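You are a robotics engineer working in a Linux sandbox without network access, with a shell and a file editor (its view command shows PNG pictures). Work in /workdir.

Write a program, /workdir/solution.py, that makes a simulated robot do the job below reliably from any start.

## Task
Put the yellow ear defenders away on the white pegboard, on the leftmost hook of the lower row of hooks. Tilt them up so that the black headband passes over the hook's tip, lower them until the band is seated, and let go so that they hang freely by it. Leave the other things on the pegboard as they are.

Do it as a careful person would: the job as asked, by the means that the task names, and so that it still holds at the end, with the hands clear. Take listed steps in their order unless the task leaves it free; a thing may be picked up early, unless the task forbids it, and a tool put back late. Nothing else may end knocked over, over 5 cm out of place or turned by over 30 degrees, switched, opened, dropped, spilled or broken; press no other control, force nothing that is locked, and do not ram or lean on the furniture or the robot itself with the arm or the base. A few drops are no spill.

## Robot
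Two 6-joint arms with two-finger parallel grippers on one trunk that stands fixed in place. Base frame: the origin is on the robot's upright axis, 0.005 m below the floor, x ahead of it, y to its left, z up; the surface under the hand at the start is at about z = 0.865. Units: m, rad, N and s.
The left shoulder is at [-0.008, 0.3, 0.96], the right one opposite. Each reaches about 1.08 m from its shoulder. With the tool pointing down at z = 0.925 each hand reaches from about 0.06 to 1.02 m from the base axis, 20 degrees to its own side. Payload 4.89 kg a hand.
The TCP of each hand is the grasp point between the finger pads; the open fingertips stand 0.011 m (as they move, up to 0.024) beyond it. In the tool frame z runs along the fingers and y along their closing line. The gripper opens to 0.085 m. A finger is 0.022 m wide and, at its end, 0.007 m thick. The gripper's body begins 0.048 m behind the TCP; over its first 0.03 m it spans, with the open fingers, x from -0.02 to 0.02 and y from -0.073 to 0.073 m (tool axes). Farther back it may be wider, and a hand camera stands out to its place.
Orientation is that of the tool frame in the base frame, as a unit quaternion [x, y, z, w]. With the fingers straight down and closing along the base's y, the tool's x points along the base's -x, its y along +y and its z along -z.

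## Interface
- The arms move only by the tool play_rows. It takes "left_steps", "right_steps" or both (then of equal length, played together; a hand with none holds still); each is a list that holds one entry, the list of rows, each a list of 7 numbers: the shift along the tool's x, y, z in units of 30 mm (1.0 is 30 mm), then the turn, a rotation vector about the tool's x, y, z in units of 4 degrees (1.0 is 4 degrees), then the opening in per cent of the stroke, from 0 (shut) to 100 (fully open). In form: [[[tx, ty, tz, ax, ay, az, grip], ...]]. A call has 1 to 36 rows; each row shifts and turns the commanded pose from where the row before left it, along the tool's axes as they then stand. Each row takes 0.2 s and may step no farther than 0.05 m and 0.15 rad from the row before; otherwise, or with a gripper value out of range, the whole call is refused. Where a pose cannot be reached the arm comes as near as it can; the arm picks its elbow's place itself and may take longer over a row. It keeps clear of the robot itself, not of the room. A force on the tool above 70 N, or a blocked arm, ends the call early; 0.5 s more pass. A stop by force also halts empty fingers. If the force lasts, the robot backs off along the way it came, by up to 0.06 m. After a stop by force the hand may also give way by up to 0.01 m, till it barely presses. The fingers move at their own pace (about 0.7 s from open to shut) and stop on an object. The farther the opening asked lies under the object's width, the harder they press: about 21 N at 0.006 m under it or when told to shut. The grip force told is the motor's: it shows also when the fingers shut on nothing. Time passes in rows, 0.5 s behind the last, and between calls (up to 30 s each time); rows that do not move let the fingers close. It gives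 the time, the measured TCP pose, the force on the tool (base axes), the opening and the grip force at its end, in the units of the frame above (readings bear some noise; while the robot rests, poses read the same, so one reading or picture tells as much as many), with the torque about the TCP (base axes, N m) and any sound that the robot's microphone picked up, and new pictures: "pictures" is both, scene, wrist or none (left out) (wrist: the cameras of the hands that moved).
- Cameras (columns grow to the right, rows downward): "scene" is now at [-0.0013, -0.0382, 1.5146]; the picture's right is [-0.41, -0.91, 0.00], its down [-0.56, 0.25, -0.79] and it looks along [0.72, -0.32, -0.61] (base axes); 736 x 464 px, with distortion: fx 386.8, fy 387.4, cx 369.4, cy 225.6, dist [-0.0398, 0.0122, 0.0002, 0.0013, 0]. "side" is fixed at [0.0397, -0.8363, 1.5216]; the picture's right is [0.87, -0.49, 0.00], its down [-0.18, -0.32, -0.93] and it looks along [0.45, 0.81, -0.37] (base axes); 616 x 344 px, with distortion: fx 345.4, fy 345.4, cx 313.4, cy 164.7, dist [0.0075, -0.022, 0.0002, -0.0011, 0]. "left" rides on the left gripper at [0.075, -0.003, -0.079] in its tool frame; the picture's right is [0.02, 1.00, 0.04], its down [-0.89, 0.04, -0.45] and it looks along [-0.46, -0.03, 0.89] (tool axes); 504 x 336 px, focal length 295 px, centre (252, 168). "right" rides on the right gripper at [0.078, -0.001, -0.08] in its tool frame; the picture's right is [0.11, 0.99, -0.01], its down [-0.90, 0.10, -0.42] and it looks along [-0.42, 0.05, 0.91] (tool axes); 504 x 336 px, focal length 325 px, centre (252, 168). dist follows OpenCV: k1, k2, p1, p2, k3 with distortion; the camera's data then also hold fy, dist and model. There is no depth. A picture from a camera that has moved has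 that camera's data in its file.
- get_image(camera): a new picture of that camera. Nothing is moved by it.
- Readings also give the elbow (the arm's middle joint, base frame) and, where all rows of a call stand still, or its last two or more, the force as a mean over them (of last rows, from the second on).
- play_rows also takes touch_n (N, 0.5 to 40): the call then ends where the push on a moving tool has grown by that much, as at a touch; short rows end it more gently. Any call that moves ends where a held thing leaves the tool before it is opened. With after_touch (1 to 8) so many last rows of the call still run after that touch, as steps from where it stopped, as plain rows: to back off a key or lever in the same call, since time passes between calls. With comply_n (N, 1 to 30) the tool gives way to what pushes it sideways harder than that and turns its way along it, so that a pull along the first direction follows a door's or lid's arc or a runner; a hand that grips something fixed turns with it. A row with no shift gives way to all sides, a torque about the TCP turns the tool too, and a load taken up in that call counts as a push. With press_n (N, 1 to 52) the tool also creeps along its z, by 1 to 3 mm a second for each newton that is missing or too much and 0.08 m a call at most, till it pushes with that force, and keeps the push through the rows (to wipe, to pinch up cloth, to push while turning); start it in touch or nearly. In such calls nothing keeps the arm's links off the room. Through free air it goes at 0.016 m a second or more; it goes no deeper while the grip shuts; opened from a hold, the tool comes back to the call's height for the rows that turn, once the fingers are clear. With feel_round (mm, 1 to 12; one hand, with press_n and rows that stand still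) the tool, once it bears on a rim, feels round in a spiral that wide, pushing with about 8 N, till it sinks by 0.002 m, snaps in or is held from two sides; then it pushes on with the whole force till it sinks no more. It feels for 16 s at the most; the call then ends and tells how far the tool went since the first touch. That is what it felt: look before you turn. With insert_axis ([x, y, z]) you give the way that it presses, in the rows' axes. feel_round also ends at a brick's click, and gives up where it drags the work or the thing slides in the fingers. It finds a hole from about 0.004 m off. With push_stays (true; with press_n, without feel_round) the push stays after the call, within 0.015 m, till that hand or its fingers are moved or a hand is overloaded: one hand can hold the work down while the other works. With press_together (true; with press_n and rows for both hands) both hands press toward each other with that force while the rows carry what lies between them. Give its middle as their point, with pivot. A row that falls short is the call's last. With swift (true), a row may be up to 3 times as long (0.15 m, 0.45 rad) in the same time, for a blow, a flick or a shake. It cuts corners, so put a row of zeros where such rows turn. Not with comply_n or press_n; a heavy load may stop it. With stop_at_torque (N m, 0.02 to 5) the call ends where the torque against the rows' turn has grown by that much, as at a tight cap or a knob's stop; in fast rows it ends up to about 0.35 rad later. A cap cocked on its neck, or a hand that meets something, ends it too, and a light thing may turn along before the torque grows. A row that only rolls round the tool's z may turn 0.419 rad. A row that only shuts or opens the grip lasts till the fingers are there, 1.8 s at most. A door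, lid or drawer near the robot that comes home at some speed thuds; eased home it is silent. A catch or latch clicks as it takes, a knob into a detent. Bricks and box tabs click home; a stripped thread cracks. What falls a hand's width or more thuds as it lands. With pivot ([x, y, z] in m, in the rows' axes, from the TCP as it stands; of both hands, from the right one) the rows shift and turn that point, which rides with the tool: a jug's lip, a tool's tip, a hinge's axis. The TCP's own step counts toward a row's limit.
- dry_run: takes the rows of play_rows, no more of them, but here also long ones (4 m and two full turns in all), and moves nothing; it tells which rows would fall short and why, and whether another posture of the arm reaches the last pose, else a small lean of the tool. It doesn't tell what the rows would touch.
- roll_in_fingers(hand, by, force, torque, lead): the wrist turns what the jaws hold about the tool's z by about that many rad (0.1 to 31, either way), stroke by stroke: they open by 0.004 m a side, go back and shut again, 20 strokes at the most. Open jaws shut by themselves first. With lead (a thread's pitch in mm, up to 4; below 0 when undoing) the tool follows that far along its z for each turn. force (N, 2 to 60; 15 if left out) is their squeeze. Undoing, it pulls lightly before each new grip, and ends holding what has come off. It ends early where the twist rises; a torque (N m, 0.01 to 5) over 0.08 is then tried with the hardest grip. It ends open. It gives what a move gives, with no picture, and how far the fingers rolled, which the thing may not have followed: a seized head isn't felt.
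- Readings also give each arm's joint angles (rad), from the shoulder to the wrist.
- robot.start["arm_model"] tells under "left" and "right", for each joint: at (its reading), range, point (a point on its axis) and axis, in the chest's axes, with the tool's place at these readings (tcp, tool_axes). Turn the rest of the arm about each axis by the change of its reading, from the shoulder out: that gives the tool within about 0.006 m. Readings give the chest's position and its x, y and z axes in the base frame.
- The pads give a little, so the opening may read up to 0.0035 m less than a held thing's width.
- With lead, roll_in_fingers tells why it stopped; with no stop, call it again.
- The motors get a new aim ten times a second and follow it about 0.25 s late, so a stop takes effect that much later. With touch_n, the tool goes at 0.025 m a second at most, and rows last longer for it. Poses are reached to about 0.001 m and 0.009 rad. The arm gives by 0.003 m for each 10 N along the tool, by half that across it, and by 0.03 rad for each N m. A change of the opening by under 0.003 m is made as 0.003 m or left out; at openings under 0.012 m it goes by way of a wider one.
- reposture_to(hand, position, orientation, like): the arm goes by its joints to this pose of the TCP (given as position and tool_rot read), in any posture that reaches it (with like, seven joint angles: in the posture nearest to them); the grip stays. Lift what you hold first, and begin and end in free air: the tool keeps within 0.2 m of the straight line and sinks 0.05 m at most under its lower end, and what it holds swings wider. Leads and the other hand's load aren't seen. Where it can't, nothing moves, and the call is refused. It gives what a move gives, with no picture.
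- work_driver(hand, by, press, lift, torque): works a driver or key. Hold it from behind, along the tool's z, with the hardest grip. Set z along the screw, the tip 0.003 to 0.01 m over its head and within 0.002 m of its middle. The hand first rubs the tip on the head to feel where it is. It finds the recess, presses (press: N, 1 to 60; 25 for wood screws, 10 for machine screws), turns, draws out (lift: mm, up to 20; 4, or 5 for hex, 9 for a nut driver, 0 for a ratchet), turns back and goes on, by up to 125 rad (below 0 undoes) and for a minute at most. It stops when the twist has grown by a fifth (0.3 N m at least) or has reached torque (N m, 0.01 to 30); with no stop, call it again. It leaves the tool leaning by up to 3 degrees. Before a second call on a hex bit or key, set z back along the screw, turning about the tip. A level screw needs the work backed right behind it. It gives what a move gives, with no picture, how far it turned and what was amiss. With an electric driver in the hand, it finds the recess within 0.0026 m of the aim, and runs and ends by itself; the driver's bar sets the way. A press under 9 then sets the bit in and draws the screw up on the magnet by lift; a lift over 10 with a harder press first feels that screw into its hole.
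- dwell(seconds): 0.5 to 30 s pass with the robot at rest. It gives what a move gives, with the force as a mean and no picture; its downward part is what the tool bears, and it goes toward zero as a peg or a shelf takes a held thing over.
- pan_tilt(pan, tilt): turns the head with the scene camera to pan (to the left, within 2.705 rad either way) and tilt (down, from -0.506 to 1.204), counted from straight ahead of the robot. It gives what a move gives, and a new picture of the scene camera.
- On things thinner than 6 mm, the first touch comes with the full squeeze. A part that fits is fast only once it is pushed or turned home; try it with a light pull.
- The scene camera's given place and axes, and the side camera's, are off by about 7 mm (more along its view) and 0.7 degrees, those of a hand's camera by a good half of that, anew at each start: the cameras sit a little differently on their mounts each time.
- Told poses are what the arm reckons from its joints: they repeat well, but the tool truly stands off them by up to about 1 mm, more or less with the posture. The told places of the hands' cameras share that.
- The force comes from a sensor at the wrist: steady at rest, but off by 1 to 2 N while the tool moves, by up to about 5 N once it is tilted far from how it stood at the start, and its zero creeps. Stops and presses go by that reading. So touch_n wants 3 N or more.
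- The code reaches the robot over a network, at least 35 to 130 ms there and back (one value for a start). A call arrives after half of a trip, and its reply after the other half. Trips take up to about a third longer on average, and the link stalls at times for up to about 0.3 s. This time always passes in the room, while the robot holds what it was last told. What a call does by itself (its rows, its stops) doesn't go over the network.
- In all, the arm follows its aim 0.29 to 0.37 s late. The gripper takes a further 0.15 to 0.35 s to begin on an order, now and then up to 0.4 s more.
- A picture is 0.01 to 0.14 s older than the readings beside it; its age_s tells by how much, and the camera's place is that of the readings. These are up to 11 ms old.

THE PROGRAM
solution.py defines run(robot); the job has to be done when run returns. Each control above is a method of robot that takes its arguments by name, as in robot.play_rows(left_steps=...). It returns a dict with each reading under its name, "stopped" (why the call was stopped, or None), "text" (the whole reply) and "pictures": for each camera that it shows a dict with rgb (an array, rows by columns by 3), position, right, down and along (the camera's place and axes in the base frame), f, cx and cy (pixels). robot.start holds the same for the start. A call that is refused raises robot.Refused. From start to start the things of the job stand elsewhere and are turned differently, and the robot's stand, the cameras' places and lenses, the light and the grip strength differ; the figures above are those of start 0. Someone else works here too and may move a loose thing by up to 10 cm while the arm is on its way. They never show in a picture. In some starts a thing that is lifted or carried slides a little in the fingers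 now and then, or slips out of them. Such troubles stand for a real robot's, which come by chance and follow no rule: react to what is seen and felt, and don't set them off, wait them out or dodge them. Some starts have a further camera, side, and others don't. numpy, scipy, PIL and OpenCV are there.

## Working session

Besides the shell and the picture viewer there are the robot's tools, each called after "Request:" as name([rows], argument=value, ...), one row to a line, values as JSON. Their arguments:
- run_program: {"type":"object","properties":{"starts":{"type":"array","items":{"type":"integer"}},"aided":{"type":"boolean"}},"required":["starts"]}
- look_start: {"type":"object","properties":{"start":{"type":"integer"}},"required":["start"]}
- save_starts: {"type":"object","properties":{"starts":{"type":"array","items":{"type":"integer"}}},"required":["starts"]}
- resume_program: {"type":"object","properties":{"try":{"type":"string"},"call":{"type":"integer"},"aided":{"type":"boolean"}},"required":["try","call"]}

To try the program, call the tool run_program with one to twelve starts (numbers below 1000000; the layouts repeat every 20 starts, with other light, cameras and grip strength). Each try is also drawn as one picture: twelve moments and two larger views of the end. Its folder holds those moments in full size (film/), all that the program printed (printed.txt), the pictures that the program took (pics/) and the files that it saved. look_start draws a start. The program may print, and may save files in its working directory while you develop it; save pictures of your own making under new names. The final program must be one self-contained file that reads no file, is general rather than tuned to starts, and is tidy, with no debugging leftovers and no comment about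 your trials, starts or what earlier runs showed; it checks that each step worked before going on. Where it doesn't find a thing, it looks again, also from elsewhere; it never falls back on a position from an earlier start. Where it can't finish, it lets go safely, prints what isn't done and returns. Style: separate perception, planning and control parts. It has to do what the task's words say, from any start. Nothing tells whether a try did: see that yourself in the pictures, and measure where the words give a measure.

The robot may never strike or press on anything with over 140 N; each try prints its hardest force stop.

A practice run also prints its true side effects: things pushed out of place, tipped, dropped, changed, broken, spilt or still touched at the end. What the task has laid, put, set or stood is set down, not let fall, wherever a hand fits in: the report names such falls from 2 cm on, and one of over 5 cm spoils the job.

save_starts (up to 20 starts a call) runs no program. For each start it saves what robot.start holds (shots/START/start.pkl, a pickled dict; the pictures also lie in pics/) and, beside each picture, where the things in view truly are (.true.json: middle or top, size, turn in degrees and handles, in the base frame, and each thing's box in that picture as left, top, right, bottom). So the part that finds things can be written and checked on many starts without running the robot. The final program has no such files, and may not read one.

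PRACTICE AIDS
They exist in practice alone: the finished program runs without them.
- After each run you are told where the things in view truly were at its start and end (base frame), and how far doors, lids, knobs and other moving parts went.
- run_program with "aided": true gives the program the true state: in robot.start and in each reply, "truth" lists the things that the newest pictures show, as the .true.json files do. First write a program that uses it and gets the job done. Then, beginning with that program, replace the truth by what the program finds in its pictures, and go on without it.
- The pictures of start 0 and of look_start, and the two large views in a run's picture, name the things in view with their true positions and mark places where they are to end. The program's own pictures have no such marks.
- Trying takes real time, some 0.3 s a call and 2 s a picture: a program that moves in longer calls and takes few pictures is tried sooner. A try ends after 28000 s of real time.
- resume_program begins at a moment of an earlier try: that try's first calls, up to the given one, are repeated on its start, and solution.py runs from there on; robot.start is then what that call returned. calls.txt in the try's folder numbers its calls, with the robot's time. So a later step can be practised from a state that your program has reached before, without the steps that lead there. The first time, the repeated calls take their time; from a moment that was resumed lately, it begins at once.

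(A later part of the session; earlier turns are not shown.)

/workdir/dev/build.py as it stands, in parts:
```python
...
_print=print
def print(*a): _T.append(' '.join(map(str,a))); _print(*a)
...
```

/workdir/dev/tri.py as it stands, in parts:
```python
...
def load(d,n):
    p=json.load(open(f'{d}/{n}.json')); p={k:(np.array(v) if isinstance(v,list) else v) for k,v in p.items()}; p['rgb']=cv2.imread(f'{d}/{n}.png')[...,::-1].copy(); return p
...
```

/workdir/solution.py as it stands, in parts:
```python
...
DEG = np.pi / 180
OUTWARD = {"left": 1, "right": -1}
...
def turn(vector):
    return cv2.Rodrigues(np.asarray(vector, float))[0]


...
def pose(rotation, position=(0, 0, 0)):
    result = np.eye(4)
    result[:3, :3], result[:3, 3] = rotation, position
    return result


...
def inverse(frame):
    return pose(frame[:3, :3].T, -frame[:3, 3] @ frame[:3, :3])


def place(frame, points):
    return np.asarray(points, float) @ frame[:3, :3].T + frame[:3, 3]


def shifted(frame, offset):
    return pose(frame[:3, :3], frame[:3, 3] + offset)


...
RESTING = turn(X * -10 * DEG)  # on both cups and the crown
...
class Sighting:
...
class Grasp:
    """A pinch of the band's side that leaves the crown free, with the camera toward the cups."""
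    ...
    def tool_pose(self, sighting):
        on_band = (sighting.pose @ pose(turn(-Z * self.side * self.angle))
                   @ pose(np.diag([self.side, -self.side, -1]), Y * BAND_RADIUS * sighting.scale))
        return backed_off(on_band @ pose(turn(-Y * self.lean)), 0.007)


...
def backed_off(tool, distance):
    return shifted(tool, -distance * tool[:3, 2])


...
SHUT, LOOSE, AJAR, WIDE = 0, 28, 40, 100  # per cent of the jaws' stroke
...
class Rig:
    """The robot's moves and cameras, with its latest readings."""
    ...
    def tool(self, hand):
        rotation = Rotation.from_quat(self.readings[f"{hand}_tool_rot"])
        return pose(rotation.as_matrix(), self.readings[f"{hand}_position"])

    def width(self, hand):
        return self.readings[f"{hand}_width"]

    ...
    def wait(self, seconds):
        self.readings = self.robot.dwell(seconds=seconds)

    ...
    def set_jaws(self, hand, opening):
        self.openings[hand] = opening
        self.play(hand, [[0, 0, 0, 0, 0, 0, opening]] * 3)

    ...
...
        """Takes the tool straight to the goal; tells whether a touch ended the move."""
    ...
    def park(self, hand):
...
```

```bash
cd /workdir && python - <<'EOF'
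import pickle,glob
for f in sorted(glob.glob('runs/007*/log.pkl')):
    L=pickle.load(open(f,'rb')); o=[]
    for i,(n,k,r) in enumerate(L):
        for h in('left','right'):
            if n=='play_rows' and h+'_steps' in k and k[h+'_steps'][0][0]==[0.]*6+[0]:
                o.append((r[h+'_grasp_force'],[round(L[i+j][2][h+'_width']*1000,1) for j in range(3)],round(L[i+1][2][h+'_contact_force'][2]-L[i-1][2][h+'_contact_force'][2],1)))
    print(f[14:16],o)
EOF
cat > dev/hold.py <<'EOF'

def _run(robot):
    rig=Rig(robot); h='left'
    for x in OUTWARD: rig.park(x)
    def ear(cam):
        E=[x for x in robot.get_image(camera=cam)['truth'] if 'ear' in x['name']]; return E[0] if E else ear('scene')
    for th,dep in VARIANTS:
        E=ear('scene'); R=turn(Z*E['yaw']*DEG)@RESTING; ly=Sighting(pose(R,E['handles'][0]-0.0535*R[:,1]))
        T=backed_off(Grasp(h,-1,th*DEG,0).tool_pose(ly),dep/1000-0.007); rig.openings[h]=AJAR
        rig.move(h,backed_off(T,0.09)); rig.move(h,T,0.015); rig.set_jaws(h,SHUT); o=[round(rig.width(h)*1000,1)]
        def rec():
            E=ear(h); o.append((E['tilt'],int(round(place(inverse(rig.tool(h)),E['centre'])[2]*1000)),round(rig.width(h)*1000,1)))
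        try:
            rig.move(h,shifted(T,0.012*Z),SLOW); rec(); rig.wait(8); rec(); rig.move(h,shifted(T,0.12*Z),LOADED); rec(); rig.wait(4); rec(); rig.wait(8); rec()
            rig.move(h,T,touch_n=4)
        except Setback: o.append('slip'); rig.wait(1)
        _print(th,dep,*o); rig.set_jaws(h,AJAR); rig.move(h,backed_off(T,0.12),0.02)
EOF
python dev/build.py && cat dev/hold.py >> solution.py && echo "VARIANTS=[(85,7),(85,7),(85,1),(85,1),(85,12),(85,12),(95,4),(95,4),(72,4),(72,4),(55,4),(55,4)]" >> solution.py
```

```text
10 [(32.6, [10.3, 10.3, 10.3], -3.3)]
11 [(31.1, [10.3, 10.3, 10.3], -3.0)]
12 [(41.5, [10.4, 10.4, 10.4], -3.1)]
13 [(28.7, [10.4, 10.4, 10.4], -2.0)]
14 []
15 [(29.4, [10.3, 10.3, 10.3], -2.5)]
16 [(22.6, [10.4, 10.4, 10.4], -2.9)]
17 [(43.7, [10.0, 10.0, 10.0], -3.0)]
18 [(26.9, [10.4, 10.4, 10.4], -2.7)]
19 [(39.7, [10.5, 10.5, 10.5], -2.8)]
20 [(41.3, [10.4, 0.0, 0.0], -1.1), (40.7, [10.4, 10.4, 10.4], -3.5)]
21 [(32.8, [10.5, 0.0, 0.0], -0.4), (33.0, [10.5, 10.5, 10.5], -2.2)]
```

Request:
run_program(starts=[2], aided=true)

```text
start 2: the program crashed; ended at 15 s after 8 calls; force stops 0; side effects: none; picture: runs/013_start2/film.png
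truly, at the start (base frame, m): ear defenders middle [0.347, 0.013, 0.911], turned 135.0 degrees; bottom left pegboard hook top [0.935, 0.036, 1.332], turned -88.0 degrees
truly, at the end (base frame, m): ear defenders middle [0.372, 0.095, 0.911], turned 135.0 degrees; bottom left pegboard hook top [0.935, 0.036, 1.332], turned -88.0 degrees; 13 mm spanner middle [0.531, -0.189, 0.873], turned 48.0 degrees; right bench drawer middle [0.39, 0.107, 0.739], slid to 0.0 (shut 0.0, open 0.36); wooden putty spatula middle [0.597, 0.105, 0.871], turned 89.0 degrees; flux brush middle [0.561, 0.18, 0.873], turned 48.0 degrees; copper pipe middle [0.668, 0.037, 0.88], turned 103.0 degrees; middle bench drawer middle [0.407, -0.342, 0.739], slid to 0.0 (shut 0.0, open 0.36); sanding block middle [0.502, -0.36, 0.885], turned 85.0 degrees; bolt middle [0.734, -0.191, 0.878], turned 72.0 degrees; nut middle [0.762, -0.117, 0.878], turned 123.0 degrees; parts scale tare button middle [0.747, 0.091, 0.889], slid to -0.0 (shut 0.0, open 0.002); sponge middle [0.49, 0.359, 0.886]
truly, parts that move: right bench drawer slides from 0 (shut) to 360 (open) mm: 0 at the start, 0 to 0 on the way, 0 at the end; middle bench drawer slides from 0 (shut) to 360 (open) mm: 0 at the start, 0 to 0 on the way, 0 at the end; parts scale tare button slides from 0 (shut) to 2 (open) mm: -0 at the start, -0 to -0 on the way, -0 at the end
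Traceback (most recent call last):
  File "solution.py", line 1126, in run
    try: _run(r)
         ~~~~^^^
  File "solution.py", line 1138, in _run
    rig.move(h,backed_off(T,0.09)); rig.move(h,T,0.015); rig.set_jaws(h,SHUT); o=[round(rig.width(h)*1000,1)]
                                                         ~~~~~~~~~~~~^^^^^^^^
  File "solution.py", line 811, in set_jaws
    self.play(hand, [[0, 0, 0, 0, 0, 0, opening]] * 3)
    ~~~~~~~~~^^^^^^^^^^^^^^^^^^^^^^^^^^^^^^^^^^^^^^^^^
  File "solution.py", line 802, in play
    raise Mishap("the ear defenders slipped out of the fingers")
<run_path>.Mishap: the ear defenders slipped out of the fingers
```

```bash
cd /workdir && ls && ls src dev && cat dev/build.py && cat src/00_head* src/10_view*
```

```text
dev
pics
runs
shots
solution.py
src
start0
dev:
a.png
b.png
base.py
build.py
c.png
drop.py
ex1.py
ex2.py
ex3.py
fault.py
hold.py
load.py
reach.py
shape.pkl
shape.py
stat.py
sub.py
t1.py
t10.py
t2.py
t3.py
t4.py
t5.py
t6.py
t7.py
t8.py
t9.py
tile.py
tri.py
v1.py

src:
00_head.py
10_view.py
20_board.py
25_hook.py
30_defenders.py
35_search.py
40_plan.py
50_control.py
60_job.py
import glob,sys
src=''.join(open(f).read() for f in sorted(glob.glob('/workdir/src/[0-9]*.py')))
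if sys.argv[1:]==['final']:
    src=''.join(l for l in src.splitlines(True) if not l.rstrip().endswith('# DEV'))
else:
    src+='''

np.set_printoptions(suppress=True,precision=1,linewidth=200)
_T=[]
def trace(*a): _T.append(' '.join(str(np.round(x,3) if isinstance(x,(float,np.floating)) else x) for x in a))
_print=print
def print(*a): _T.append(' '.join(map(str,a))); _print(*a)
class _Rec:
    def __init__(s,r): s.r=r; s.start=r.start; s.Refused=r.Refused; s.log=[('start',{},r.start)]; s.last=r.start
    def __getattr__(s,n):
        def f(**k):
            o=getattr(s.r,n)(**k)
            if 'clock' in o: s.last=o
            s.log.append((n,k,dict(s.last,**o)))
            if n=='dry_run': _T.append(f"  [{len(s.log)-1}] dry {len(list(k.values())[0][0])} {o['text'][:140]}"); return o
            h=[x[:-6] for x in k if x.endswith('_steps')]
            _T.append(f"  [{len(s.log)-1}] {n} {s.last['clock']} "+(f"{h[0]} {len(k[h[0]+'_steps'][0])} {o[h[0]+'_position']} F{o[h[0]+'_contact_force']} w{o[h[0]+'_width']} {(o['stopped'] or '')[:70]}" if h else str(k)))
            return o
        return f
_run=run
def run(robot):
    import pickle
    r=_Rec(robot)
    try: _run(r)
    finally:
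        pickle.dump(r.log,open('log.pkl','wb')); open('trace.txt','w').write('\\n'.join(_T)+'\\n')
'''
open('/workdir/solution.py','w').write(src)
"""Hang the ear defenders by their band on the pegboard's lower left hook.

The pegboard and the hanging defenders share one convention of axes: x to the
right, y up, z out of the board. Poses are 4x4 matrices; units are m and rad.
"""
from dataclasses import dataclass

import cv2
import numpy as np
from scipy import ndimage
from scipy.optimize import least_squares
from scipy.sparse import coo_matrix, csgraph
from scipy.spatial import cKDTree
from scipy.spatial.transform import Rotation

X, Y, Z = np.eye(3)
DEG = np.pi / 180
OUTWARD = {"left": 1, "right": -1}
OTHER = {"left": "right", "right": "left"}


class Setback(Exception):
    """A step did not work out."""


class Mishap(Setback):
    """The defenders were moved or slipped away; the plan itself may be sound."""


# --------------------------------------------------------------------------
# Geometry
# --------------------------------------------------------------------------

def unit(vector):
    return np.asarray(vector, float) / max(np.linalg.norm(vector), 1e-12)


def turn(vector):
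    return cv2.Rodrigues(np.asarray(vector, float))[0]


def turn_of(matrix):
    return Rotation.from_matrix(matrix).as_rotvec()


def pose(rotation, position=(0, 0, 0)):
    result = np.eye(4)
    result[:3, :3], result[:3, 3] = rotation, position
    return result


def pose_from_axes(axes, position):
    return pose(turn(turn_of(np.column_stack(axes))), position)


def inverse(frame):
    return pose(frame[:3, :3].T, -frame[:3, 3] @ frame[:3, :3])


def place(frame, points):
    return np.asarray(points, float) @ frame[:3, :3].T + frame[:3, 3]


def shifted(frame, offset):
    return pose(frame[:3, :3], frame[:3, 3] + offset)


def nudged(frame, change):
    """The frame after a shift and a turn (six numbers) in its own axes."""
    return frame @ pose(turn(change[3:6]), change[:3])


def separation(a, b):
    """Distance and angle between two poses."""
    step = inverse(a) @ b
    return np.linalg.norm(step[:3, 3]), np.linalg.norm(turn_of(step[:3, :3]))


def upright(yaw):
    """Axes of a wall that faces the robot when yaw is zero."""
    return turn(Z * yaw) @ np.column_stack([-Y, Z, -X])


# --------------------------------------------------------------------------
# Perception: pictures
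# --------------------------------------------------------------------------

class View:
    """An undistorted picture with its pinhole camera."""

    def __init__(self, camera, picture, mount_error=np.zeros(6)):
        self.camera = camera
        self.f = picture["f"]
        self.centre = np.array([picture["cx"], picture["cy"]], float)
        self.rgb = np.asarray(picture["rgb"], np.float32)
        if np.any(picture.get("dist", 0)):
            ideal = np.array([[self.f, 0, picture["cx"]], [0, self.f, picture["cy"]], Z])
            lens = ideal.copy()
            lens[1, 1] = picture.get("fy", self.f)
            self.rgb = cv2.undistort(self.rgb, lens, np.array(picture["dist"], float), None, ideal)
        axes = picture["right"], picture["down"], picture["along"]
        self.pose = nudged(pose_from_axes(axes, picture["position"]), mount_error)
        self.size = np.array(self.rgb.shape[1::-1])
        self.shade = np.log(self.rgb.mean(axis=2) + 10)
        red, green, blue = cv2.split(cv2.GaussianBlur(self.rgb, (0, 0), 0.7))
        self.yellowness = (red + green - 2 * blue) / np.sqrt(red + green + 20) / 3
        self.darkness = -np.sqrt(red + green + 5) / 3 - self.yellowness
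        self.hidden = np.zeros(self.rgb.shape[:2], np.uint8)

    @property
    def eye(self):
        return self.pose[:3, 3]

    def project(self, points):
        local = (points - self.eye) @ self.pose[:3, :3]
        return local[..., :2] / np.maximum(local[..., 2:], 0.005) * self.f + self.centre

    def rays(self, pixels):
        flat = (np.atleast_2d(pixels) - self.centre) / self.f
        return np.column_stack([flat, np.ones(len(flat))]) @ self.pose[:3, :3].T

    def onto(self, plane, pixels):
        """Where the pixels' rays meet the frame's xy plane, in that frame."""
        eye, rays = place(inverse(plane), self.eye), self.rays(pixels) @ plane[:3, :3]
        return eye[:2] - rays[:, :2] * eye[2] / np.minimum(rays[:, 2:], -1e-3)

    def shows(self, pixels, margin=0):
        return ((pixels >= margin) & (pixels <= self.size - 1 - margin)).all(axis=-1)


def sample(image, pixels):
    return cv2.remap(image, pixels.astype(np.float32), None, cv2.INTER_LINEAR,
                     borderMode=cv2.BORDER_REPLICATE)


def blur(image, sigma):
    return cv2.GaussianBlur(image, (0, 0), sigma)


def peaks(image, spacing, floor):
    """Columns and rows of the local maxima over the floor, strongest first."""
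    rows, columns = np.nonzero((image == ndimage.maximum_filter(image, spacing)) & (image > floor))
    return np.column_stack([columns, rows])[np.argsort(-image[rows, columns])]


def fill_hull(image, pixels, value):
    """Paints the convex hull of the pixels and returns its corners' indices."""
    hull = cv2.convexHull(pixels.astype(np.float32), returnPoints=False).ravel()
    cv2.fillConvexPoly(image, np.round(pixels[hull] * 16).astype(np.int32), value, shift=4)
    return hull
```

```bash
cd /workdir && cat src/40_plan* src/50_control*
```

```text
# --------------------------------------------------------------------------
# Planning
# --------------------------------------------------------------------------

FACING = np.diag([-1.0, 1, -1])
PARKED = {hand: pose(FACING, [0.33, 0.6 * side, 1.38]) for hand, side in OUTWARD.items()}
SURVEY_VIEWS = (0.38, 5, 30, 25), (0.33, 42, 25, 0), (0.33, 28, 0, -30)
WATCH_VIEWS = (0.36, 56, 12, 0), (0.36, 42, 28, 0), (0.36, 62, -5, 0)
ROOM_TO_TURN = (0.35, -0.2), (0.6, 0.2)  # clear of the robot's shoulders and of the wall
APPROACH, LIFT = 0.09, 0.12
FAR_FROM_HOOK, NEAR_HOOK = 0.2, 0.075
OVER_TIP, OFF_BOARD = 0.025, 0.008
LIKELY_SWING, MOST_SWING = 8 * DEG, 40 * DEG  # of the defenders between the fingers


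class Arm:
    """Kinematics of one arm, from the model that the robot tells."""

    def __init__(self, start, hand):
        model = {key: np.array(value) for key, value in start["arm_model"][hand].items()}
        chest = pose_from_axes(start["chest axes"], start["chest position"])
        self.used = np.ptp(model["range"], axis=1) > 0
        self.zero = model["at"][self.used]
        self.low, self.high = (model["range"][self.used] + [0.05, -0.05]).T
        self.points = place(chest, model["point"][self.used])
        self.axes = [unit(chest[:3, :3] @ axis) for axis in model["axis"][self.used]]
        self.tool = chest @ pose_from_axes(model["tool_axes"], model["tcp"])

    def forward(self, joints):
        """The tool's pose and the Jacobian."""
        frame, points, axes = np.eye(4), [], []
        for point, axis, angle in zip(self.points, self.axes, joints - self.zero):
            points.append(place(frame, point))
            axes.append(frame[:3, :3] @ axis)
            rotation = turn(axis * angle)
            frame = frame @ pose(rotation, point - rotation @ point)
        tool = frame @ self.tool
        return tool, np.hstack([np.cross(axes, tool[:3, 3] - points), axes]).T

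    def solve(self, goal, joints):
        """Joint angles near the given ones that put the tool at the goal, or None."""
        weights = np.repeat([1, 0.3], 3)
        for _ in range(30):
            tool, jacobian = self.forward(joints)
            miss = weights * np.r_[goal[:3, 3] - tool[:3, 3], turn_of(goal[:3, :3] @ tool[:3, :3].T)]
            if np.linalg.norm(miss) < 2e-4:
                return joints if ((self.low < joints) & (joints < self.high)).all() else None
            jacobian *= weights[:, None]
            step = jacobian.T @ np.linalg.solve(jacobian @ jacobian.T + 1e-5 * np.eye(6), miss)
            joints = joints + step * min(1, 0.4 / abs(step).max())
        return None

    def follow(self, poses, joints):
        for waypoint in poses:
            if joints is not None:
                joints = self.solve(waypoint, joints)
        return joints

    def steps(self, joints, start, goals, stride, pivot):
        """Shifts and turns of the tool, in its own axes, that lead through the goals, or None."""
        poses = [start]
        for goal in goals:
            for way in straight_ways(poses[-1], goal, stride, pivot):
                reached = self.follow(way, joints)
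                if reached is not None:
                    poses, joints = poses + way, reached
                    break
            else:
                return None
        changes = (inverse(a) @ b for a, b in zip(poses, poses[1:]))
        return [np.r_[change[:3, 3], turn_of(change[:3, :3])] for change in changes]


def straight_ways(start, goal, stride, pivot):
    """Tool poses that take its point pivot along a line: rolling the short way, then the long way."""
    origin = place(start, pivot)
    travel, across = place(goal, pivot) - origin, np.cross(start[:3, 2], goal[:3, 2])
    swing = unit(across) * np.arctan2(np.linalg.norm(across), start[:3, 2] @ goal[:3, 2])
    short_roll = turn_of((turn(swing) @ start[:3, :3]).T @ goal[:3, :3])[2]
    for roll in short_roll, short_roll - np.copysign(2 * np.pi, short_roll):
        length = max(np.linalg.norm(travel), np.hypot(roll, np.linalg.norm(swing)) / 3)
        shares = np.linspace(0, 1, int(length / stride) + 2)[1:]
        turns = [turn(swing * t) @ start[:3, :3] @ turn(Z * roll * t) for t in shares]
        yield [pose(axes, origin + travel * t - axes @ pivot) for axes, t in zip(turns, shares)]


def viewpoint(hand, target, distance, yaw, pitch, roll):
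    """Pose of a camera that looks at a frame on the board from the hand's own side."""
    side = OUTWARD[hand] * DEG
    axes = turn(-Y * yaw * side) @ turn(X * pitch * DEG) @ FACING @ turn(Z * roll * side)
    return target @ pose(axes, -distance * axes[:, 2])


@dataclass
class Grasp:
    """A pinch of the band's side that leaves the crown free, with the camera toward the cups."""
    hand: str
    side: int
    angle: float  # round the band from its crown
    lean: float   # of the hand toward the cups

    def tool_pose(self, sighting):
        on_band = (sighting.pose @ pose(turn(-Z * self.side * self.angle))
                   @ pose(np.diag([self.side, -self.side, -1]), Y * BAND_RADIUS * sighting.scale))
        return backed_off(on_band @ pose(turn(-Y * self.lean)), 0.007)


GRASPS = [Grasp(hand, side, angle * DEG, lean * DEG) for angle, lean in ((85, 0), (70, 10), (55, 20))
          for hand, side in (("left", -1), ("right", 1), ("left", 1), ("right", -1))]


def hover_pose(tool, mount, lying):
    """The tool, moved so that its camera has the whole of the defenders in view."""
    camera = tool @ mount
    return shifted(tool, lying.middle - 0.27 * camera[:3, 2] - camera[:3, 3])


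def backed_off(tool, distance):
    return shifted(tool, -distance * tool[:3, 2])


def hanging_pose(hook, scale, height, standoff=0.0):
    """The defenders with their crown this far over the hook's seat and out from it.

    They lean as much as the cups need to stay off the board.
    """
    seat = max(hook.length + 0.002 - BAND_HALF_WIDTH * scale, BAND_HALF_WIDTH * scale + OFF_BOARD)
    bulge = max(CUP_HALF_WIDTH * scale + OFF_BOARD - seat, 0)
    axes = turn(-X * np.arcsin(bulge / (BAND_RADIUS + CUP_DROP) / scale))
    return hook.pose @ pose(axes, [0, height, seat + standoff] - axes[:, 1] * BAND_RADIUS * scale)


def threading_pose(hook, scale, standoff):
    return hanging_pose(hook, scale, hook.rise + OVER_TIP, standoff)


def carry_poses(lying, hook):
    """The defenders lifted, turned with the crown to the board, and tilted up before the hook."""
    above = np.r_[np.clip(lying.middle[:2], *ROOM_TO_TURN), lying.middle[2] + LIFT]
    turned = centred(hook.pose[:3, :3] @ turn(-X * 90 * DEG), above)
    return [shifted(lying.pose, LIFT * Z), turned, threading_pose(hook, lying.scale, FAR_FROM_HOOK)]


def is_seated(sighting, hook):
    """Whether the defenders are upright with their crown on the prongs, behind the tips."""
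    local = inverse(hook.pose) @ sighting.pose
    x, y, z = place(local, Y * BAND_RADIUS * sighting.scale)
    trace("crown", np.array([x, y, z]) * 1000, turn_of(local[:3, :3]) / DEG, sighting.quality)  # DEV
    return abs(x) < 0.015 and 0 < y < 0.019 and 0 < z < hook.length and local[1, 1] > np.cos(20 * DEG)


# --------------------------------------------------------------------------
# Control
# --------------------------------------------------------------------------

BRISK, LOADED, GENTLE, SLOW, CREEP = 0.04, 0.03, 0.01, 0.003, 0.00125  # m per row
SHUT, LOOSE, AJAR, WIDE = 0, 28, 40, 100  # per cent of the jaws' stroke
ROW_UNITS = np.repeat([0.03, 4 * DEG], 3)
MAX_ROWS = 36
TCP = np.zeros(3)


class Rig:
    """The robot's moves and cameras, with its latest readings."""

    def __init__(self, robot):
        self.robot = robot
        self.readings = robot.start
        self.arms = {hand: Arm(robot.start, hand) for hand in OUTWARD}
        self.openings = dict.fromkeys(OUTWARD, WIDE)
        self.mount_errors = {}
        self.mounts = {hand: inverse(self.tool(hand)) @ self.view(hand, robot.start).pose
                       for hand in OUTWARD}

    def tool(self, hand):
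        rotation = Rotation.from_quat(self.readings[f"{hand}_tool_rot"])
        return pose(rotation.as_matrix(), self.readings[f"{hand}_position"])

    def width(self, hand):
        return self.readings[f"{hand}_width"]

    def holds(self, hand):
        return self.openings[hand] == SHUT and self.width(hand) > 0.002

    def view(self, camera, reply=None):
        """The camera's picture from the reply, or else a new one."""
        if not reply or camera not in reply["pictures"]:
            reply = self.robot.get_image(camera=camera)
        view = View(camera, reply["pictures"][camera], self.mount_errors.get(camera, np.zeros(6)))
        for hand in OUTWARD:
            hide_gripper(view, self.tool(hand), self.width(hand))
        return view

    def look(self, pan, tilt):
        self.readings = self.robot.pan_tilt(pan=pan, tilt=tilt)
        return self.view("scene", self.readings)

    def wait(self, seconds):
        self.readings = self.robot.dwell(seconds=seconds)

    def rows(self, hand, goals, stride=BRISK, pivot=TCP):
        """Rows that lead through the goals; none if the joints do not allow it."""
        arm = self.arms[hand]
        joints = np.array(self.readings[f"{hand}_joint angles"])[arm.used]
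        steps = arm.steps(joints, self.tool(hand), goals, stride, pivot) or []
        return [[*(step / ROW_UNITS).tolist(), self.openings[hand]] for step in steps]

    def can_follow(self, hand, goals, pivot=TCP):
        """Whether the way through the goals is in reach and clear of the robot itself."""
        rows = self.rows(hand, goals, 0.11, pivot)[:MAX_ROWS]
        try:
            return bool(rows) and "would fall short" not in self.robot.dry_run(**{f"{hand}_steps": [rows]})["text"]
        except self.robot.Refused:  # too long a way for a dry run; the moves check themselves
            trace("dry run refused")  # DEV
            return True

    def play(self, hand, rows, **options):
        """Plays the rows; tells whether a touch ended them."""
        was_holding = self.holds(hand)
        for first in range(0, len(rows), MAX_ROWS):
            try:
                self.readings = self.robot.play_rows(
                    **{f"{hand}_steps": [rows[first:first + MAX_ROWS]]}, **options)
            except self.robot.Refused as refusal:
                raise Setback(f"a move was refused: {refusal}") from refusal
            stop = self.readings["stopped"] or ""
            if "left the tool" in stop or was_holding and not self.holds(hand):
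                raise Mishap("the ear defenders slipped out of the fingers")
            if "as much as was asked" in stop:
                return True
            if stop:
                raise Setback(stop)
        return False

    def set_jaws(self, hand, opening):
        self.openings[hand] = opening
        self.play(hand, [[0, 0, 0, 0, 0, 0, opening]] * 3)

    def is_at(self, hand, goal):
        distance, angle = separation(self.tool(hand), goal)
        return distance < 0.006 and angle < 3 * DEG

    def move(self, hand, goal, stride=BRISK, pivot=TCP, **options):
        """Takes the tool straight to the goal; tells whether a touch ended the move."""
        for _ in range(2):
            if self.play(hand, self.rows(hand, [goal], stride, pivot), **options):
                return True
            if self.is_at(hand, goal):
                return False
            trace("short", hand, *separation(self.tool(hand), goal))  # DEV
        raise Setback(f"the {hand} hand cannot reach {np.round(goal[:3, 3], 2).tolist()}")

    def visit(self, hand, goal):
        """Takes an empty hand to the goal if the arm can; tells whether it is there."""
        if not self.is_at(hand, goal) and self.can_follow(hand, [goal]):
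            self.move(hand, goal)
        if not self.is_at(hand, goal): trace("no visit", hand, goal[:3, 3] * 1000)  # DEV
        return self.is_at(hand, goal)

    def aim(self, hand, camera):
        return self.visit(hand, camera @ inverse(self.mounts[hand]))

    def park(self, hand):
        goal, self.openings[hand] = PARKED[hand], WIDE
        if self.visit(hand, goal):
            return
        try:
            self.readings = self.robot.reposture_to(
                hand=hand, position=goal[:3, 3].tolist(), like=self.robot.start[f"{hand}_joint angles"],
                orientation=Rotation.from_matrix(goal[:3, :3]).as_quat().tolist())
        except self.robot.Refused as refusal:
            print(f"The {hand} hand stays where it is: {refusal}")
```

```bash
cd /workdir && cat src/60_job*; cat dev/hold.py
```

```text
# --------------------------------------------------------------------------
# The job
# --------------------------------------------------------------------------

BENCH_LEVEL = 0.865  # only seeds the search; heights come from the pictures
ATTEMPTS = 10


def survey(rig, target):
    """Pictures of a place on the board from all round, by both hands."""
    views = []
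    for hand in OUTWARD:
        views += [rig.view(hand) for where in SURVEY_VIEWS
                  if rig.aim(hand, viewpoint(hand, target, *where))]
        rig.park(hand)
    return views


def locate_hook(rig):
    """Finds the hook, and calibrates the hand cameras on the pegboard on the way."""
    for pan, tilt, height in ((0, 0.2, 0.5), (0.15, 0.1, 0.42), (-0.15, 0.1, 0.55),
                              (0.5, 0.2, 0.35), (-0.5, 0.2, 0.5)):
        board = find_board(rig.look(pan, tilt))
        if board is None:
            continue
        rig.mount_errors = {}
        views = survey(rig, board.pose @ pose(np.eye(3), [0.095, height * board.size[1], 0]))
        try:
            board, rig.mount_errors = calibrate(views, board)
        except Setback as setback:
            print(f"Looking again: {setback}.")
            continue
        hook = find_hook(views, board)
        if hook:
            return hook
    raise Setback("the hook was not found")


def bench_views(rig):
    """Pictures of the bench: by the head in several directions, then by the hands."""
    for pan, tilt in (0, 0.85), (0.5, 0.9), (-0.5, 0.9), (0, 1.15):
        yield rig.look(pan, tilt)
    for x in 0.35, 0.65:
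        for hand, side in OUTWARD.items():
            if rig.visit(hand, pose(FACING, [x, 0.15 * side, BENCH_LEVEL + 0.4])):
                view = rig.view(hand)
                rig.park(hand)
                yield view


def locate_defenders(rig):
    for view in bench_views(rig):
        lying = find_resting(view, BENCH_LEVEL)
        if lying:
            trace("found", lying.middle * 1000, lying.quality)  # DEV
            return lying
    raise Setback("the ear defenders were not found")


class Attempt:
    """One go, with one grasp, at taking the defenders from where they lie to the hook."""

    def __init__(self, rig, hook, lying, grasp):
        self.rig, self.hook, self.lying, self.grasp = rig, hook, lying, grasp
        self.hand = grasp.hand
        self.held = lying.moved(inverse(self.grasp_pose))  # in the tool's frame
        self.setback = None

    @property
    def grasp_pose(self):
        return self.grasp.tool_pose(self.lying)

    def is_in_reach(self):
        """Whether the arm can do the whole job with this grasp, also after a small slide."""
        tool = self.grasp_pose
        carried = [*carry_poses(self.lying, self.hook), threading_pose(self.hook, self.lying.scale, 0)]
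        goals = [hover_pose(tool, self.rig.mounts[self.hand], self.lying), backed_off(tool, APPROACH),
                 tool, *map(self.tool_for, carried)]
        goals.append(goals[-1] @ pose(turn(Y * LIKELY_SWING)))
        return self.rig.can_follow(self.hand, goals, self.held.middle)

    def is_at_hook(self):
        return separation(self.rig.tool(self.hand), self.hook.pose)[0] < 0.16

    def tool_for(self, goal):
        """The tool's pose that has the defenders at the goal."""
        return goal @ inverse(self.held.pose)

    def bring(self, goal, stride, **options):
        return self.rig.move(self.hand, self.tool_for(goal), stride, self.held.middle, **options)

    def confirm_lying(self, leeway=0.008, floor=0.5):
        """A new picture by the hand, which has to show the defenders about where they were."""
        view = self.rig.view(self.hand)
        fits = refine([view], self.lying), refine([view], self.lying, WIDE_REACHES)
        near = [fit for fit in fits if np.linalg.norm(fit.middle - self.lying.middle) < leeway]
        seen = best_of(near, floor)
        trace("confirm", seen and (round(seen.quality, 2), (seen.middle - self.lying.middle) * 1000))  # DEV
        if not seen:
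            raise Mishap("the ear defenders are not where they were seen")
        return view, seen

    def watch(self, expected):
        """The defenders near the hook as both hands' cameras see them, or None."""
        rig, watcher = self.rig, OTHER[self.hand]
        target = self.hook.pose @ pose(np.eye(3), [0, -0.03, 0.09])
        for where in WATCH_VIEWS:
            if rig.aim(watcher, viewpoint(watcher, target, *where)):
                seen = find_swung([rig.view(self.hand), rig.view(watcher)], expected, rig.tool(self.hand))
                if seen:
                    return seen
        return None

    def measure_hold(self):
        """Sees how the defenders sit in the fingers now."""
        seen = self.watch(self.held.moved(self.rig.tool(self.hand)))
        if not seen:
            raise Mishap("the ear defenders are not seen in the hand")
        before = self.held.pose  # DEV
        self.held = seen.moved(inverse(self.rig.tool(self.hand)))
        trace("hold", seen.quality, (inverse(before) @ self.held.pose)[:3, 3] * 1000, turn_of((inverse(before) @ self.held.pose)[:3, :3]) / DEG)  # DEV
        at_hook = self.tool_for(threading_pose(self.hook, self.held.scale, 0))
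        if -self.held.pose[2, 2] < np.cos(MOST_SWING) or not self.rig.rows(self.hand, [at_hook]):
            raise Mishap("the ear defenders have swung too far in the fingers")
        return seen

    def pick_up(self):
        rig, hand = self.rig, self.hand
        rig.move(hand, hover_pose(self.grasp_pose, rig.mounts[hand], self.lying), pivot=self.held.middle)
        far_view, self.lying = self.confirm_lying(leeway=0.05, floor=0.6)
        rig.openings[hand] = AJAR
        rig.move(hand, backed_off(self.grasp_pose, APPROACH), LOADED)
        near_view, _ = self.confirm_lying()
        self.lying = refine([far_view, near_view], self.lying, free_scale=True)
        trace("lying", self.lying.middle * 1000, self.lying.scale, self.lying.quality)  # DEV
        if rig.move(hand, self.grasp_pose, touch_n=6):
            raise Setback("the fingers met something on their way to the band")
        self.confirm_lying()
        rig.set_jaws(hand, SHUT)
        if not 0.005 < rig.width(hand) < 0.018:
            rig.set_jaws(hand, AJAR)
            raise Setback("the fingers did not shut on the band")
        self.held = self.lying.moved(inverse(rig.tool(hand)))

    def tilt_up(self):
        for goal in carry_poses(self.lying, self.hook):
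            self.bring(goal, LOADED)
        self.measure_hold()

    def thread(self):
        """Lines the band up before the hook, then passes it over the tip."""
        for standoff, guard in (NEAR_HOOK, {}), (0.0, {"touch_n": 5}):
            goal = threading_pose(self.hook, self.held.scale, standoff)
            for _ in range(4):
                self.bring(goal, LOADED, **guard)
                distance, angle = separation(self.measure_hold().pose, goal)
                if distance < 0.004 and angle < 3 * DEG:
                    break
            else:
                raise Setback("the band does not pass over the hook")

    def seat(self):
        """Lowers the band until the hook is felt and seen to bear it."""
        for _ in range(3):
            touched = self.bring(hanging_pose(self.hook, self.held.scale, 0), CREEP, touch_n=3)
            if is_seated(self.measure_hold(), self.hook) and touched:
                return
        raise Setback("the band does not seat on the hook")

    def let_go(self):
        """Opens the fingers a little and draws them off the band, across it."""
        rig, hand = self.rig, self.hand
        rig.set_jaws(hand, max(LOOSE, rig.openings[hand]))
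        away = (rig.tool(hand) @ self.held.pose)[:3, 2]
        rig.move(hand, shifted(rig.tool(hand), 0.05 * away), GENTLE)
        rig.visit(hand, shifted(rig.tool(hand), 0.08 * away))

    def lay_back(self):
        """Takes the defenders back, by the way they came, over the place where they lay."""
        rig, hand = self.rig, self.hand
        lifted, turned, tilted = carry_poses(self.lying, self.hook)
        now = self.held.moved(rig.tool(hand))
        if self.is_at_hook():
            raised = shifted(now.pose, Z * (tilted[2, 3] - now.pose[2, 3]))
            for goal in raised, pose(raised[:3, :3], tilted[:3, 3]):
                if self.bring(goal, GENTLE, touch_n=10):
                    raise Setback("the ear defenders are caught on the hook")
        # The hand makes up for only so much of a swing, or it would meet the bench itself.
        swing = turn_of((inverse(self.grasp_pose) @ self.tool_for(self.lying.pose))[:3, :3])
        excess = unit(swing) * max(np.linalg.norm(swing) - MOST_SWING, 0)
        self.held = self.held.moved(pose(turn(excess)))
        if now.pose[2, 3] > turned[2, 3] + 0.03:
            self.bring(turned, LOADED)
        self.bring(lifted, LOADED)

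    def set_down(self):
        """Lowers the defenders until something bears them."""
        tool = self.rig.tool(self.hand)
        depth = tool[2, 3] - self.grasp_pose[2, 3] + 0.005
        self.rig.move(self.hand, shifted(tool, -depth * Z), SLOW, touch_n=4)

    def carry_out(self, *steps):
        try:
            for step in steps:
                step()
        except Setback as setback:
            print(f"Setback: {setback}.")
            self.setback = setback
            self.rig.wait(1.5)

    def run(self):
        """Tells whether the defenders hang on the hook; either way the hand ends empty."""
        trace("plan", self.grasp)  # DEV
        self.carry_out(self.pick_up, self.tilt_up, self.thread, self.seat)
        for step in self.lay_back, self.set_down:
            if self.setback and self.rig.holds(self.hand):
                self.carry_out(step)
        at_hook = self.is_at_hook()
        self.carry_out(self.let_go)
        if not at_hook:
            return False
        self.rig.wait(1.5)
        seen = self.watch(Sighting(hanging_pose(self.hook, self.held.scale, 0.01), self.held.scale))
        return bool(seen) and is_seated(seen, self.hook)


def put_away(rig):
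    for hand in OUTWARD:
        rig.park(hand)
    hook = locate_hook(rig)
    trace("hook top", place(hook.pose, [0, 0.0042, 0.0338]) * 1000)  # DEV
    grasps = list(GRASPS)
    for _ in range(ATTEMPTS):
        lying = locate_defenders(rig)
        attempts = (Attempt(rig, hook, lying, grasp) for grasp in grasps)
        attempt = next(filter(Attempt.is_in_reach, attempts), None)
        if attempt is None:
            raise Setback("no arm can take them from where they lie to the hook")
        hangs = attempt.run()
        for hand in attempt.hand, OTHER[attempt.hand]:
            rig.park(hand)
        if hangs:
            return
        if not isinstance(attempt.setback, Mishap):
            grasps.sort(key=lambda grasp: grasp == attempt.grasp)
    raise Setback("every attempt failed")


def run(robot):
    try:
        put_away(Rig(robot))
        print("Done: the ear defenders hang by their band on the hook.")
    except (Setback, robot.Refused) as reason:
        print(f"Not done: the ear defenders are not put away, because {reason}.")

def _run(robot):
    rig=Rig(robot); h='left'
    for x in OUTWARD: rig.park(x)
    def ear(cam):
        E=[x for x in robot.get_image(camera=cam)['truth'] if 'ear' in x['name']]; return E[0] if E else ear('scene')
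    for th,dep in VARIANTS:
        E=ear('scene'); R=turn(Z*E['yaw']*DEG)@RESTING; ly=Sighting(pose(R,E['handles'][0]-0.0535*R[:,1]))
        T=backed_off(Grasp(h,-1,th*DEG,0).tool_pose(ly),dep/1000-0.007); rig.openings[h]=AJAR
        rig.move(h,backed_off(T,0.09)); rig.move(h,T,0.015); rig.set_jaws(h,SHUT); o=[round(rig.width(h)*1000,1)]
        def rec():
            E=ear(h); o.append((E['tilt'],int(round(place(inverse(rig.tool(h)),E['centre'])[2]*1000)),round(rig.width(h)*1000,1)))
        try:
            rig.move(h,shifted(T,0.012*Z),SLOW); rec(); rig.wait(8); rec(); rig.move(h,shifted(T,0.12*Z),LOADED); rec(); rig.wait(4); rec(); rig.wait(8); rec()
            rig.move(h,T,touch_n=4)
        except Setback: o.append('slip'); rig.wait(1)
        _print(th,dep,*o); rig.set_jaws(h,AJAR); rig.move(h,backed_off(T,0.12),0.02)
```

```bash
cd /workdir && cat src/20_board* src/25_hook*
```

```text
# --------------------------------------------------------------------------
# Perception: the pegboard and its hooks
# --------------------------------------------------------------------------

STANDARD_PITCH = 0.0254


@dataclass
class Board:
    pose: np.ndarray  # at the lower left hole
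    size: np.ndarray  # from there to the upper right hole
    pitch: float = STANDARD_PITCH


@dataclass
class Hook:
    pose: np.ndarray  # on the board, between the prongs and level with them
    length: float     # from the board to the bend
    rise: float       # of the tip over the bend


def dark_spots(shade, sigma):
    """Sub-pixel centres of small round dark spots."""
    response = blur(shade, 2 * sigma) - blur(shade, sigma)
    spots = peaks(response, 2 * round(1.5 * sigma) + 1, 0.015)
    dy, dx = np.gradient(response)
    (dxy, dxx), dyy = np.gradient(dx), np.gradient(dy, axis=0)
    dx, dy, dxx, dxy, dyy = (d[spots[:, 1], spots[:, 0]] for d in (dx, dy, dxx, dxy, dyy))
    determinant = dxx * dyy - dxy ** 2
    is_round = determinant > 0.17 * (dxx + dyy) ** 2
    step = np.column_stack([dxy * dy - dyy * dx, dxy * dx - dxx * dy])
    return spots[is_round] + step[is_round] / determinant[is_round, None]


def largest_grid(points, pitch):
    """Indices, and columns and rows, of the points in the largest square grid."""
    pairs = cKDTree(points).query_pairs(1.2 * pitch, output_type="ndarray")
    steps = np.sort(abs(points[pairs[:, 0]] - points[pairs[:, 1]]), axis=1) / pitch
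    pairs = pairs[np.linalg.norm(steps - [0, 1], axis=1) < 0.16]
    if not len(pairs):
        return np.zeros(0, int), np.zeros((0, 2))
    graph = coo_matrix((np.ones(len(pairs)), pairs.T), (len(points),) * 2).tocsr()
    groups = csgraph.connected_components(graph, directed=False)[1]
    seed = np.argmax(groups == np.bincount(groups).argmax())
    order, parent = csgraph.breadth_first_order(graph, seed, directed=False)
    cells = np.zeros_like(points)
    for i in order[1:]:
        cells[i] = cells[parent[i]] + np.round((points[i] - points[parent[i]]) / pitch)
    return order, cells[order]


def find_board(view):
    """The upright plane on which the picture's spots form a grid, or None."""
    spots = dark_spots(view.shade, 1.0)
    if len(spots) < 100:
        return None
    neighbours = cKDTree(spots).query(spots, 5)[1][:, 1:]

    def wall(yaw, distance):
        return pose(upright(yaw), view.eye - distance * upright(yaw)[:, 2])

    def evenness(yaw):
        points = view.onto(wall(yaw, 1.0), spots)
        gaps = np.linalg.norm(points[neighbours] - points[:, None], axis=2) + 1e-9
        counts, edges = np.histogram(np.log(STANDARD_PITCH / gaps), 400, (-0.6, 0.6))
        counts = ndimage.gaussian_filter1d(counts.astype(float), 10)
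        return counts.max(), yaw, np.exp(edges[counts.argmax():][:2].mean())

    plane = wall(*max(evenness(yaw) for yaw in np.arange(-30, 30, 0.5) * DEG)[1:])
    points = view.onto(plane, spots)
    members, cells = largest_grid(points, STANDARD_PITCH)
    if len(members) < 100:
        return None
    in_full_line = ((cells[:, None] == cells).sum(axis=1) >= 5).all(axis=1)
    holes = points[members][in_full_line]
    return Board(plane @ pose(np.eye(3), [*holes.min(axis=0), 0]), np.ptp(holes, axis=0))


def board_grid(low, high, step):
    """Points that cover a rectangle of the board's plane, as an image."""
    x, y = np.meshgrid(*(np.arange(a, b, step) for a, b in zip(low, high)))
    return np.dstack([x, y, np.zeros_like(x)])


def find_holes(view, board):
    """Pixels, and columns and rows, of the holes in a hand camera's picture."""
    step, rim = 0.0015, 0.05
    points = place(board.pose, board_grid([-rim, -rim], board.size + rim, step))
    spots = dark_spots(sample(view.shade, view.project(points)), 2.2) * step - rim
    points = place(board.pose, np.column_stack([spots, np.zeros(len(spots))]))
    pixels = view.project(points)
    clear = view.shows(pixels, 6) & (np.linalg.norm(points - view.eye, axis=1) < 0.6)
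    members, cells = largest_grid(spots[clear], STANDARD_PITCH)
    return pixels[clear][members], cells


def calibrate(views, board):
    """Fits the board's plane and the hand cameras' mount errors to the hole grid.

    Each picture numbers the holes from a corner of its own. Pair by pair these
    corners are tied a whole number of holes apart, the surest pair first.
    The views are left with their corrected poses.
    """
    told = [view.pose for view in views]
    holes = {i: find_holes(view, board) for i, view in enumerate(views)}
    holes = {i: found for i, found in holes.items() if len(found[0]) >= 40}
    by_hand = [[i for i in holes if views[i].camera == hand] for hand in OUTWARD]
    if min(map(len, by_hand)) < 2:
        raise Setback("the hand cameras do not show the pegboard's holes")

    def unpack(x):
        errors = dict(zip(OUTWARD, x[3:15].reshape(2, 6)))
        for view, frame in zip(views, told):
            view.pose = nudged(frame, errors[view.camera])
        plane = nudged(board.pose, [0, 0, x[0], 0, x[1], 0])
        return plane, STANDARD_PITCH + x[2], errors, x[15:].reshape(-1, 2)

    def residuals(x):
        plane, pitch, _, corners = unpack(x)
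        misses = np.concatenate([(views[i].onto(plane, pixels) - corners[i]) / pitch - cells
                                 for i, (pixels, cells) in holes.items()]).ravel() / 0.06
        slack = [(corners[a] - corners[b] - pitch * count) / 1e-5 for a, b, count in ties]
        return np.concatenate([np.arcsinh(misses), x[:15] / spread, *slack])

    spread = np.array([0.05, 0.1, 0.001] + 2 * ([0.004] * 3 + [0.007] * 3))
    ties = []
    x = np.zeros(15 + 2 * len(views))
    for i, (pixels, cells) in holes.items():
        corner = views[i].onto(board.pose, pixels) - STANDARD_PITCH * cells
        x[15 + 2 * i:17 + 2 * i] = np.median(corner, axis=0)
    links = [pair for group in by_hand for pair in zip(group, group[1:])]
    for a, b in links + [(by_hand[0][0], by_hand[1][0])]:
        x = least_squares(residuals, x, x_scale="jac", max_nfev=15).x
        _, pitch, _, corners = unpack(x)
        ties.append((a, b, np.round((corners[a] - corners[b]) / pitch)))
        worst = max(locals().get("worst", 0), abs((corners[a] - corners[b]) / pitch - ties[-1][2]).max())  # DEV
    fit = least_squares(residuals, x, x_scale="jac", max_nfev=30)
    plane, pitch, errors, corners = unpack(fit.x)
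    trace("calibrate", worst, np.median(abs(fit.fun)), pitch * 1000, fit.x[:15] / spread)  # DEV
    if np.median(abs(fit.fun)) > 0.6 or abs(fit.x[:15] / spread).max() > 4.5:
        raise Setback("the pictures of the pegboard do not agree")
    first_hole = (corners[min(holes)] + pitch / 2) % pitch - pitch / 2
    return Board(plane @ pose(np.eye(3), [*first_hole, 0]), board.size, pitch), errors


def wire_evidence(views, board):
    """A function that tells what share of the views has a thin dark line at board points."""
    kernel = cv2.getStructuringElement(cv2.MORPH_ELLIPSE, (11, 11))
    maps = []
    for view in views:
        lines = np.tanh(cv2.morphologyEx(blur(view.shade, 0.8), cv2.MORPH_BLACKHAT, kernel) / 0.2)
        pixels = np.indices(lines.shape)[::-1].reshape(2, -1).T
        cells = view.onto(board.pose, pixels) / board.pitch
        off_holes = np.linalg.norm(cells - np.round(cells), axis=1).reshape(lines.shape) > 0.22
        maps.append((view, lines, (off_holes & (view.hidden == 0)).astype(np.float32)))

    def evidence(points):
        total, count = 0, 0
        for view, lines, usable in maps:
            pixels = view.project(place(board.pose, points))
            weight = view.shows(pixels) * sample(usable, pixels)
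            total, count = total + weight * sample(lines, pixels), count + weight
        return total / np.maximum(count, 3)

    return evidence


def find_hook(views, board):
    """The leftmost hook of the lowest row, or None.

    A prong is a lone wire that all views see standing out from one point of the board.
    """
    evidence = wire_evidence(views, board)
    outward = np.array([0, 0.06, 1])
    roots = board_grid([-0.02, -0.02], board.size * [0.5, 1], 0.0015)
    score = np.mean([evidence(roots + out * outward) ** 2
                     for out in np.arange(0.02, 0.046, 0.003)], axis=0)
    score -= cv2.dilate(score, cv2.circle(np.zeros((13, 13), np.uint8), (6, 6), 6, 1))
    prongs = np.array([roots[row, column] for column, row in peaks(score, 9, 0.24)])
    trace("prongs", [(*(roots[r, c, :2] * 1000).round().tolist(), round(float(score[r, c]), 2)) for c, r in peaks(score, 9, 0.05)[:7]])  # DEV
    if not len(prongs):
        return None
    lower_row = prongs[prongs[:, 1] < prongs[:, 1].min() + 0.04]
    leftmost = lower_row[lower_row[:, 0].argmin()]
    prongs = prongs[(abs(prongs - leftmost) < [0.045, 0.005, 1]).all(axis=1)]

    def upturned_end(length, angle):
        run = np.arange(0.002, 0.03, 0.001)[:, None] * (turn(-X * angle) @ Z)
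        gain = np.cumsum(evidence(prongs[:, None] + length * outward + run).mean(axis=0) - 0.5)
        return gain.max(), length, run[gain.argmax()]

    gain, length, tip = max((upturned_end(length, angle) for length in np.arange(0.03, 0.12, 0.002)
                             for angle in np.arange(45, 91, 9) * DEG), key=lambda end: end[0])
    trace("hook", len(prongs), gain, length * 1000, tip * 1000)  # DEV
    if gain < 2:
        return None
    return Hook(board.pose @ pose(np.eye(3), prongs.mean(axis=0) + Y * outward * length / 2), length, tip[1])
```

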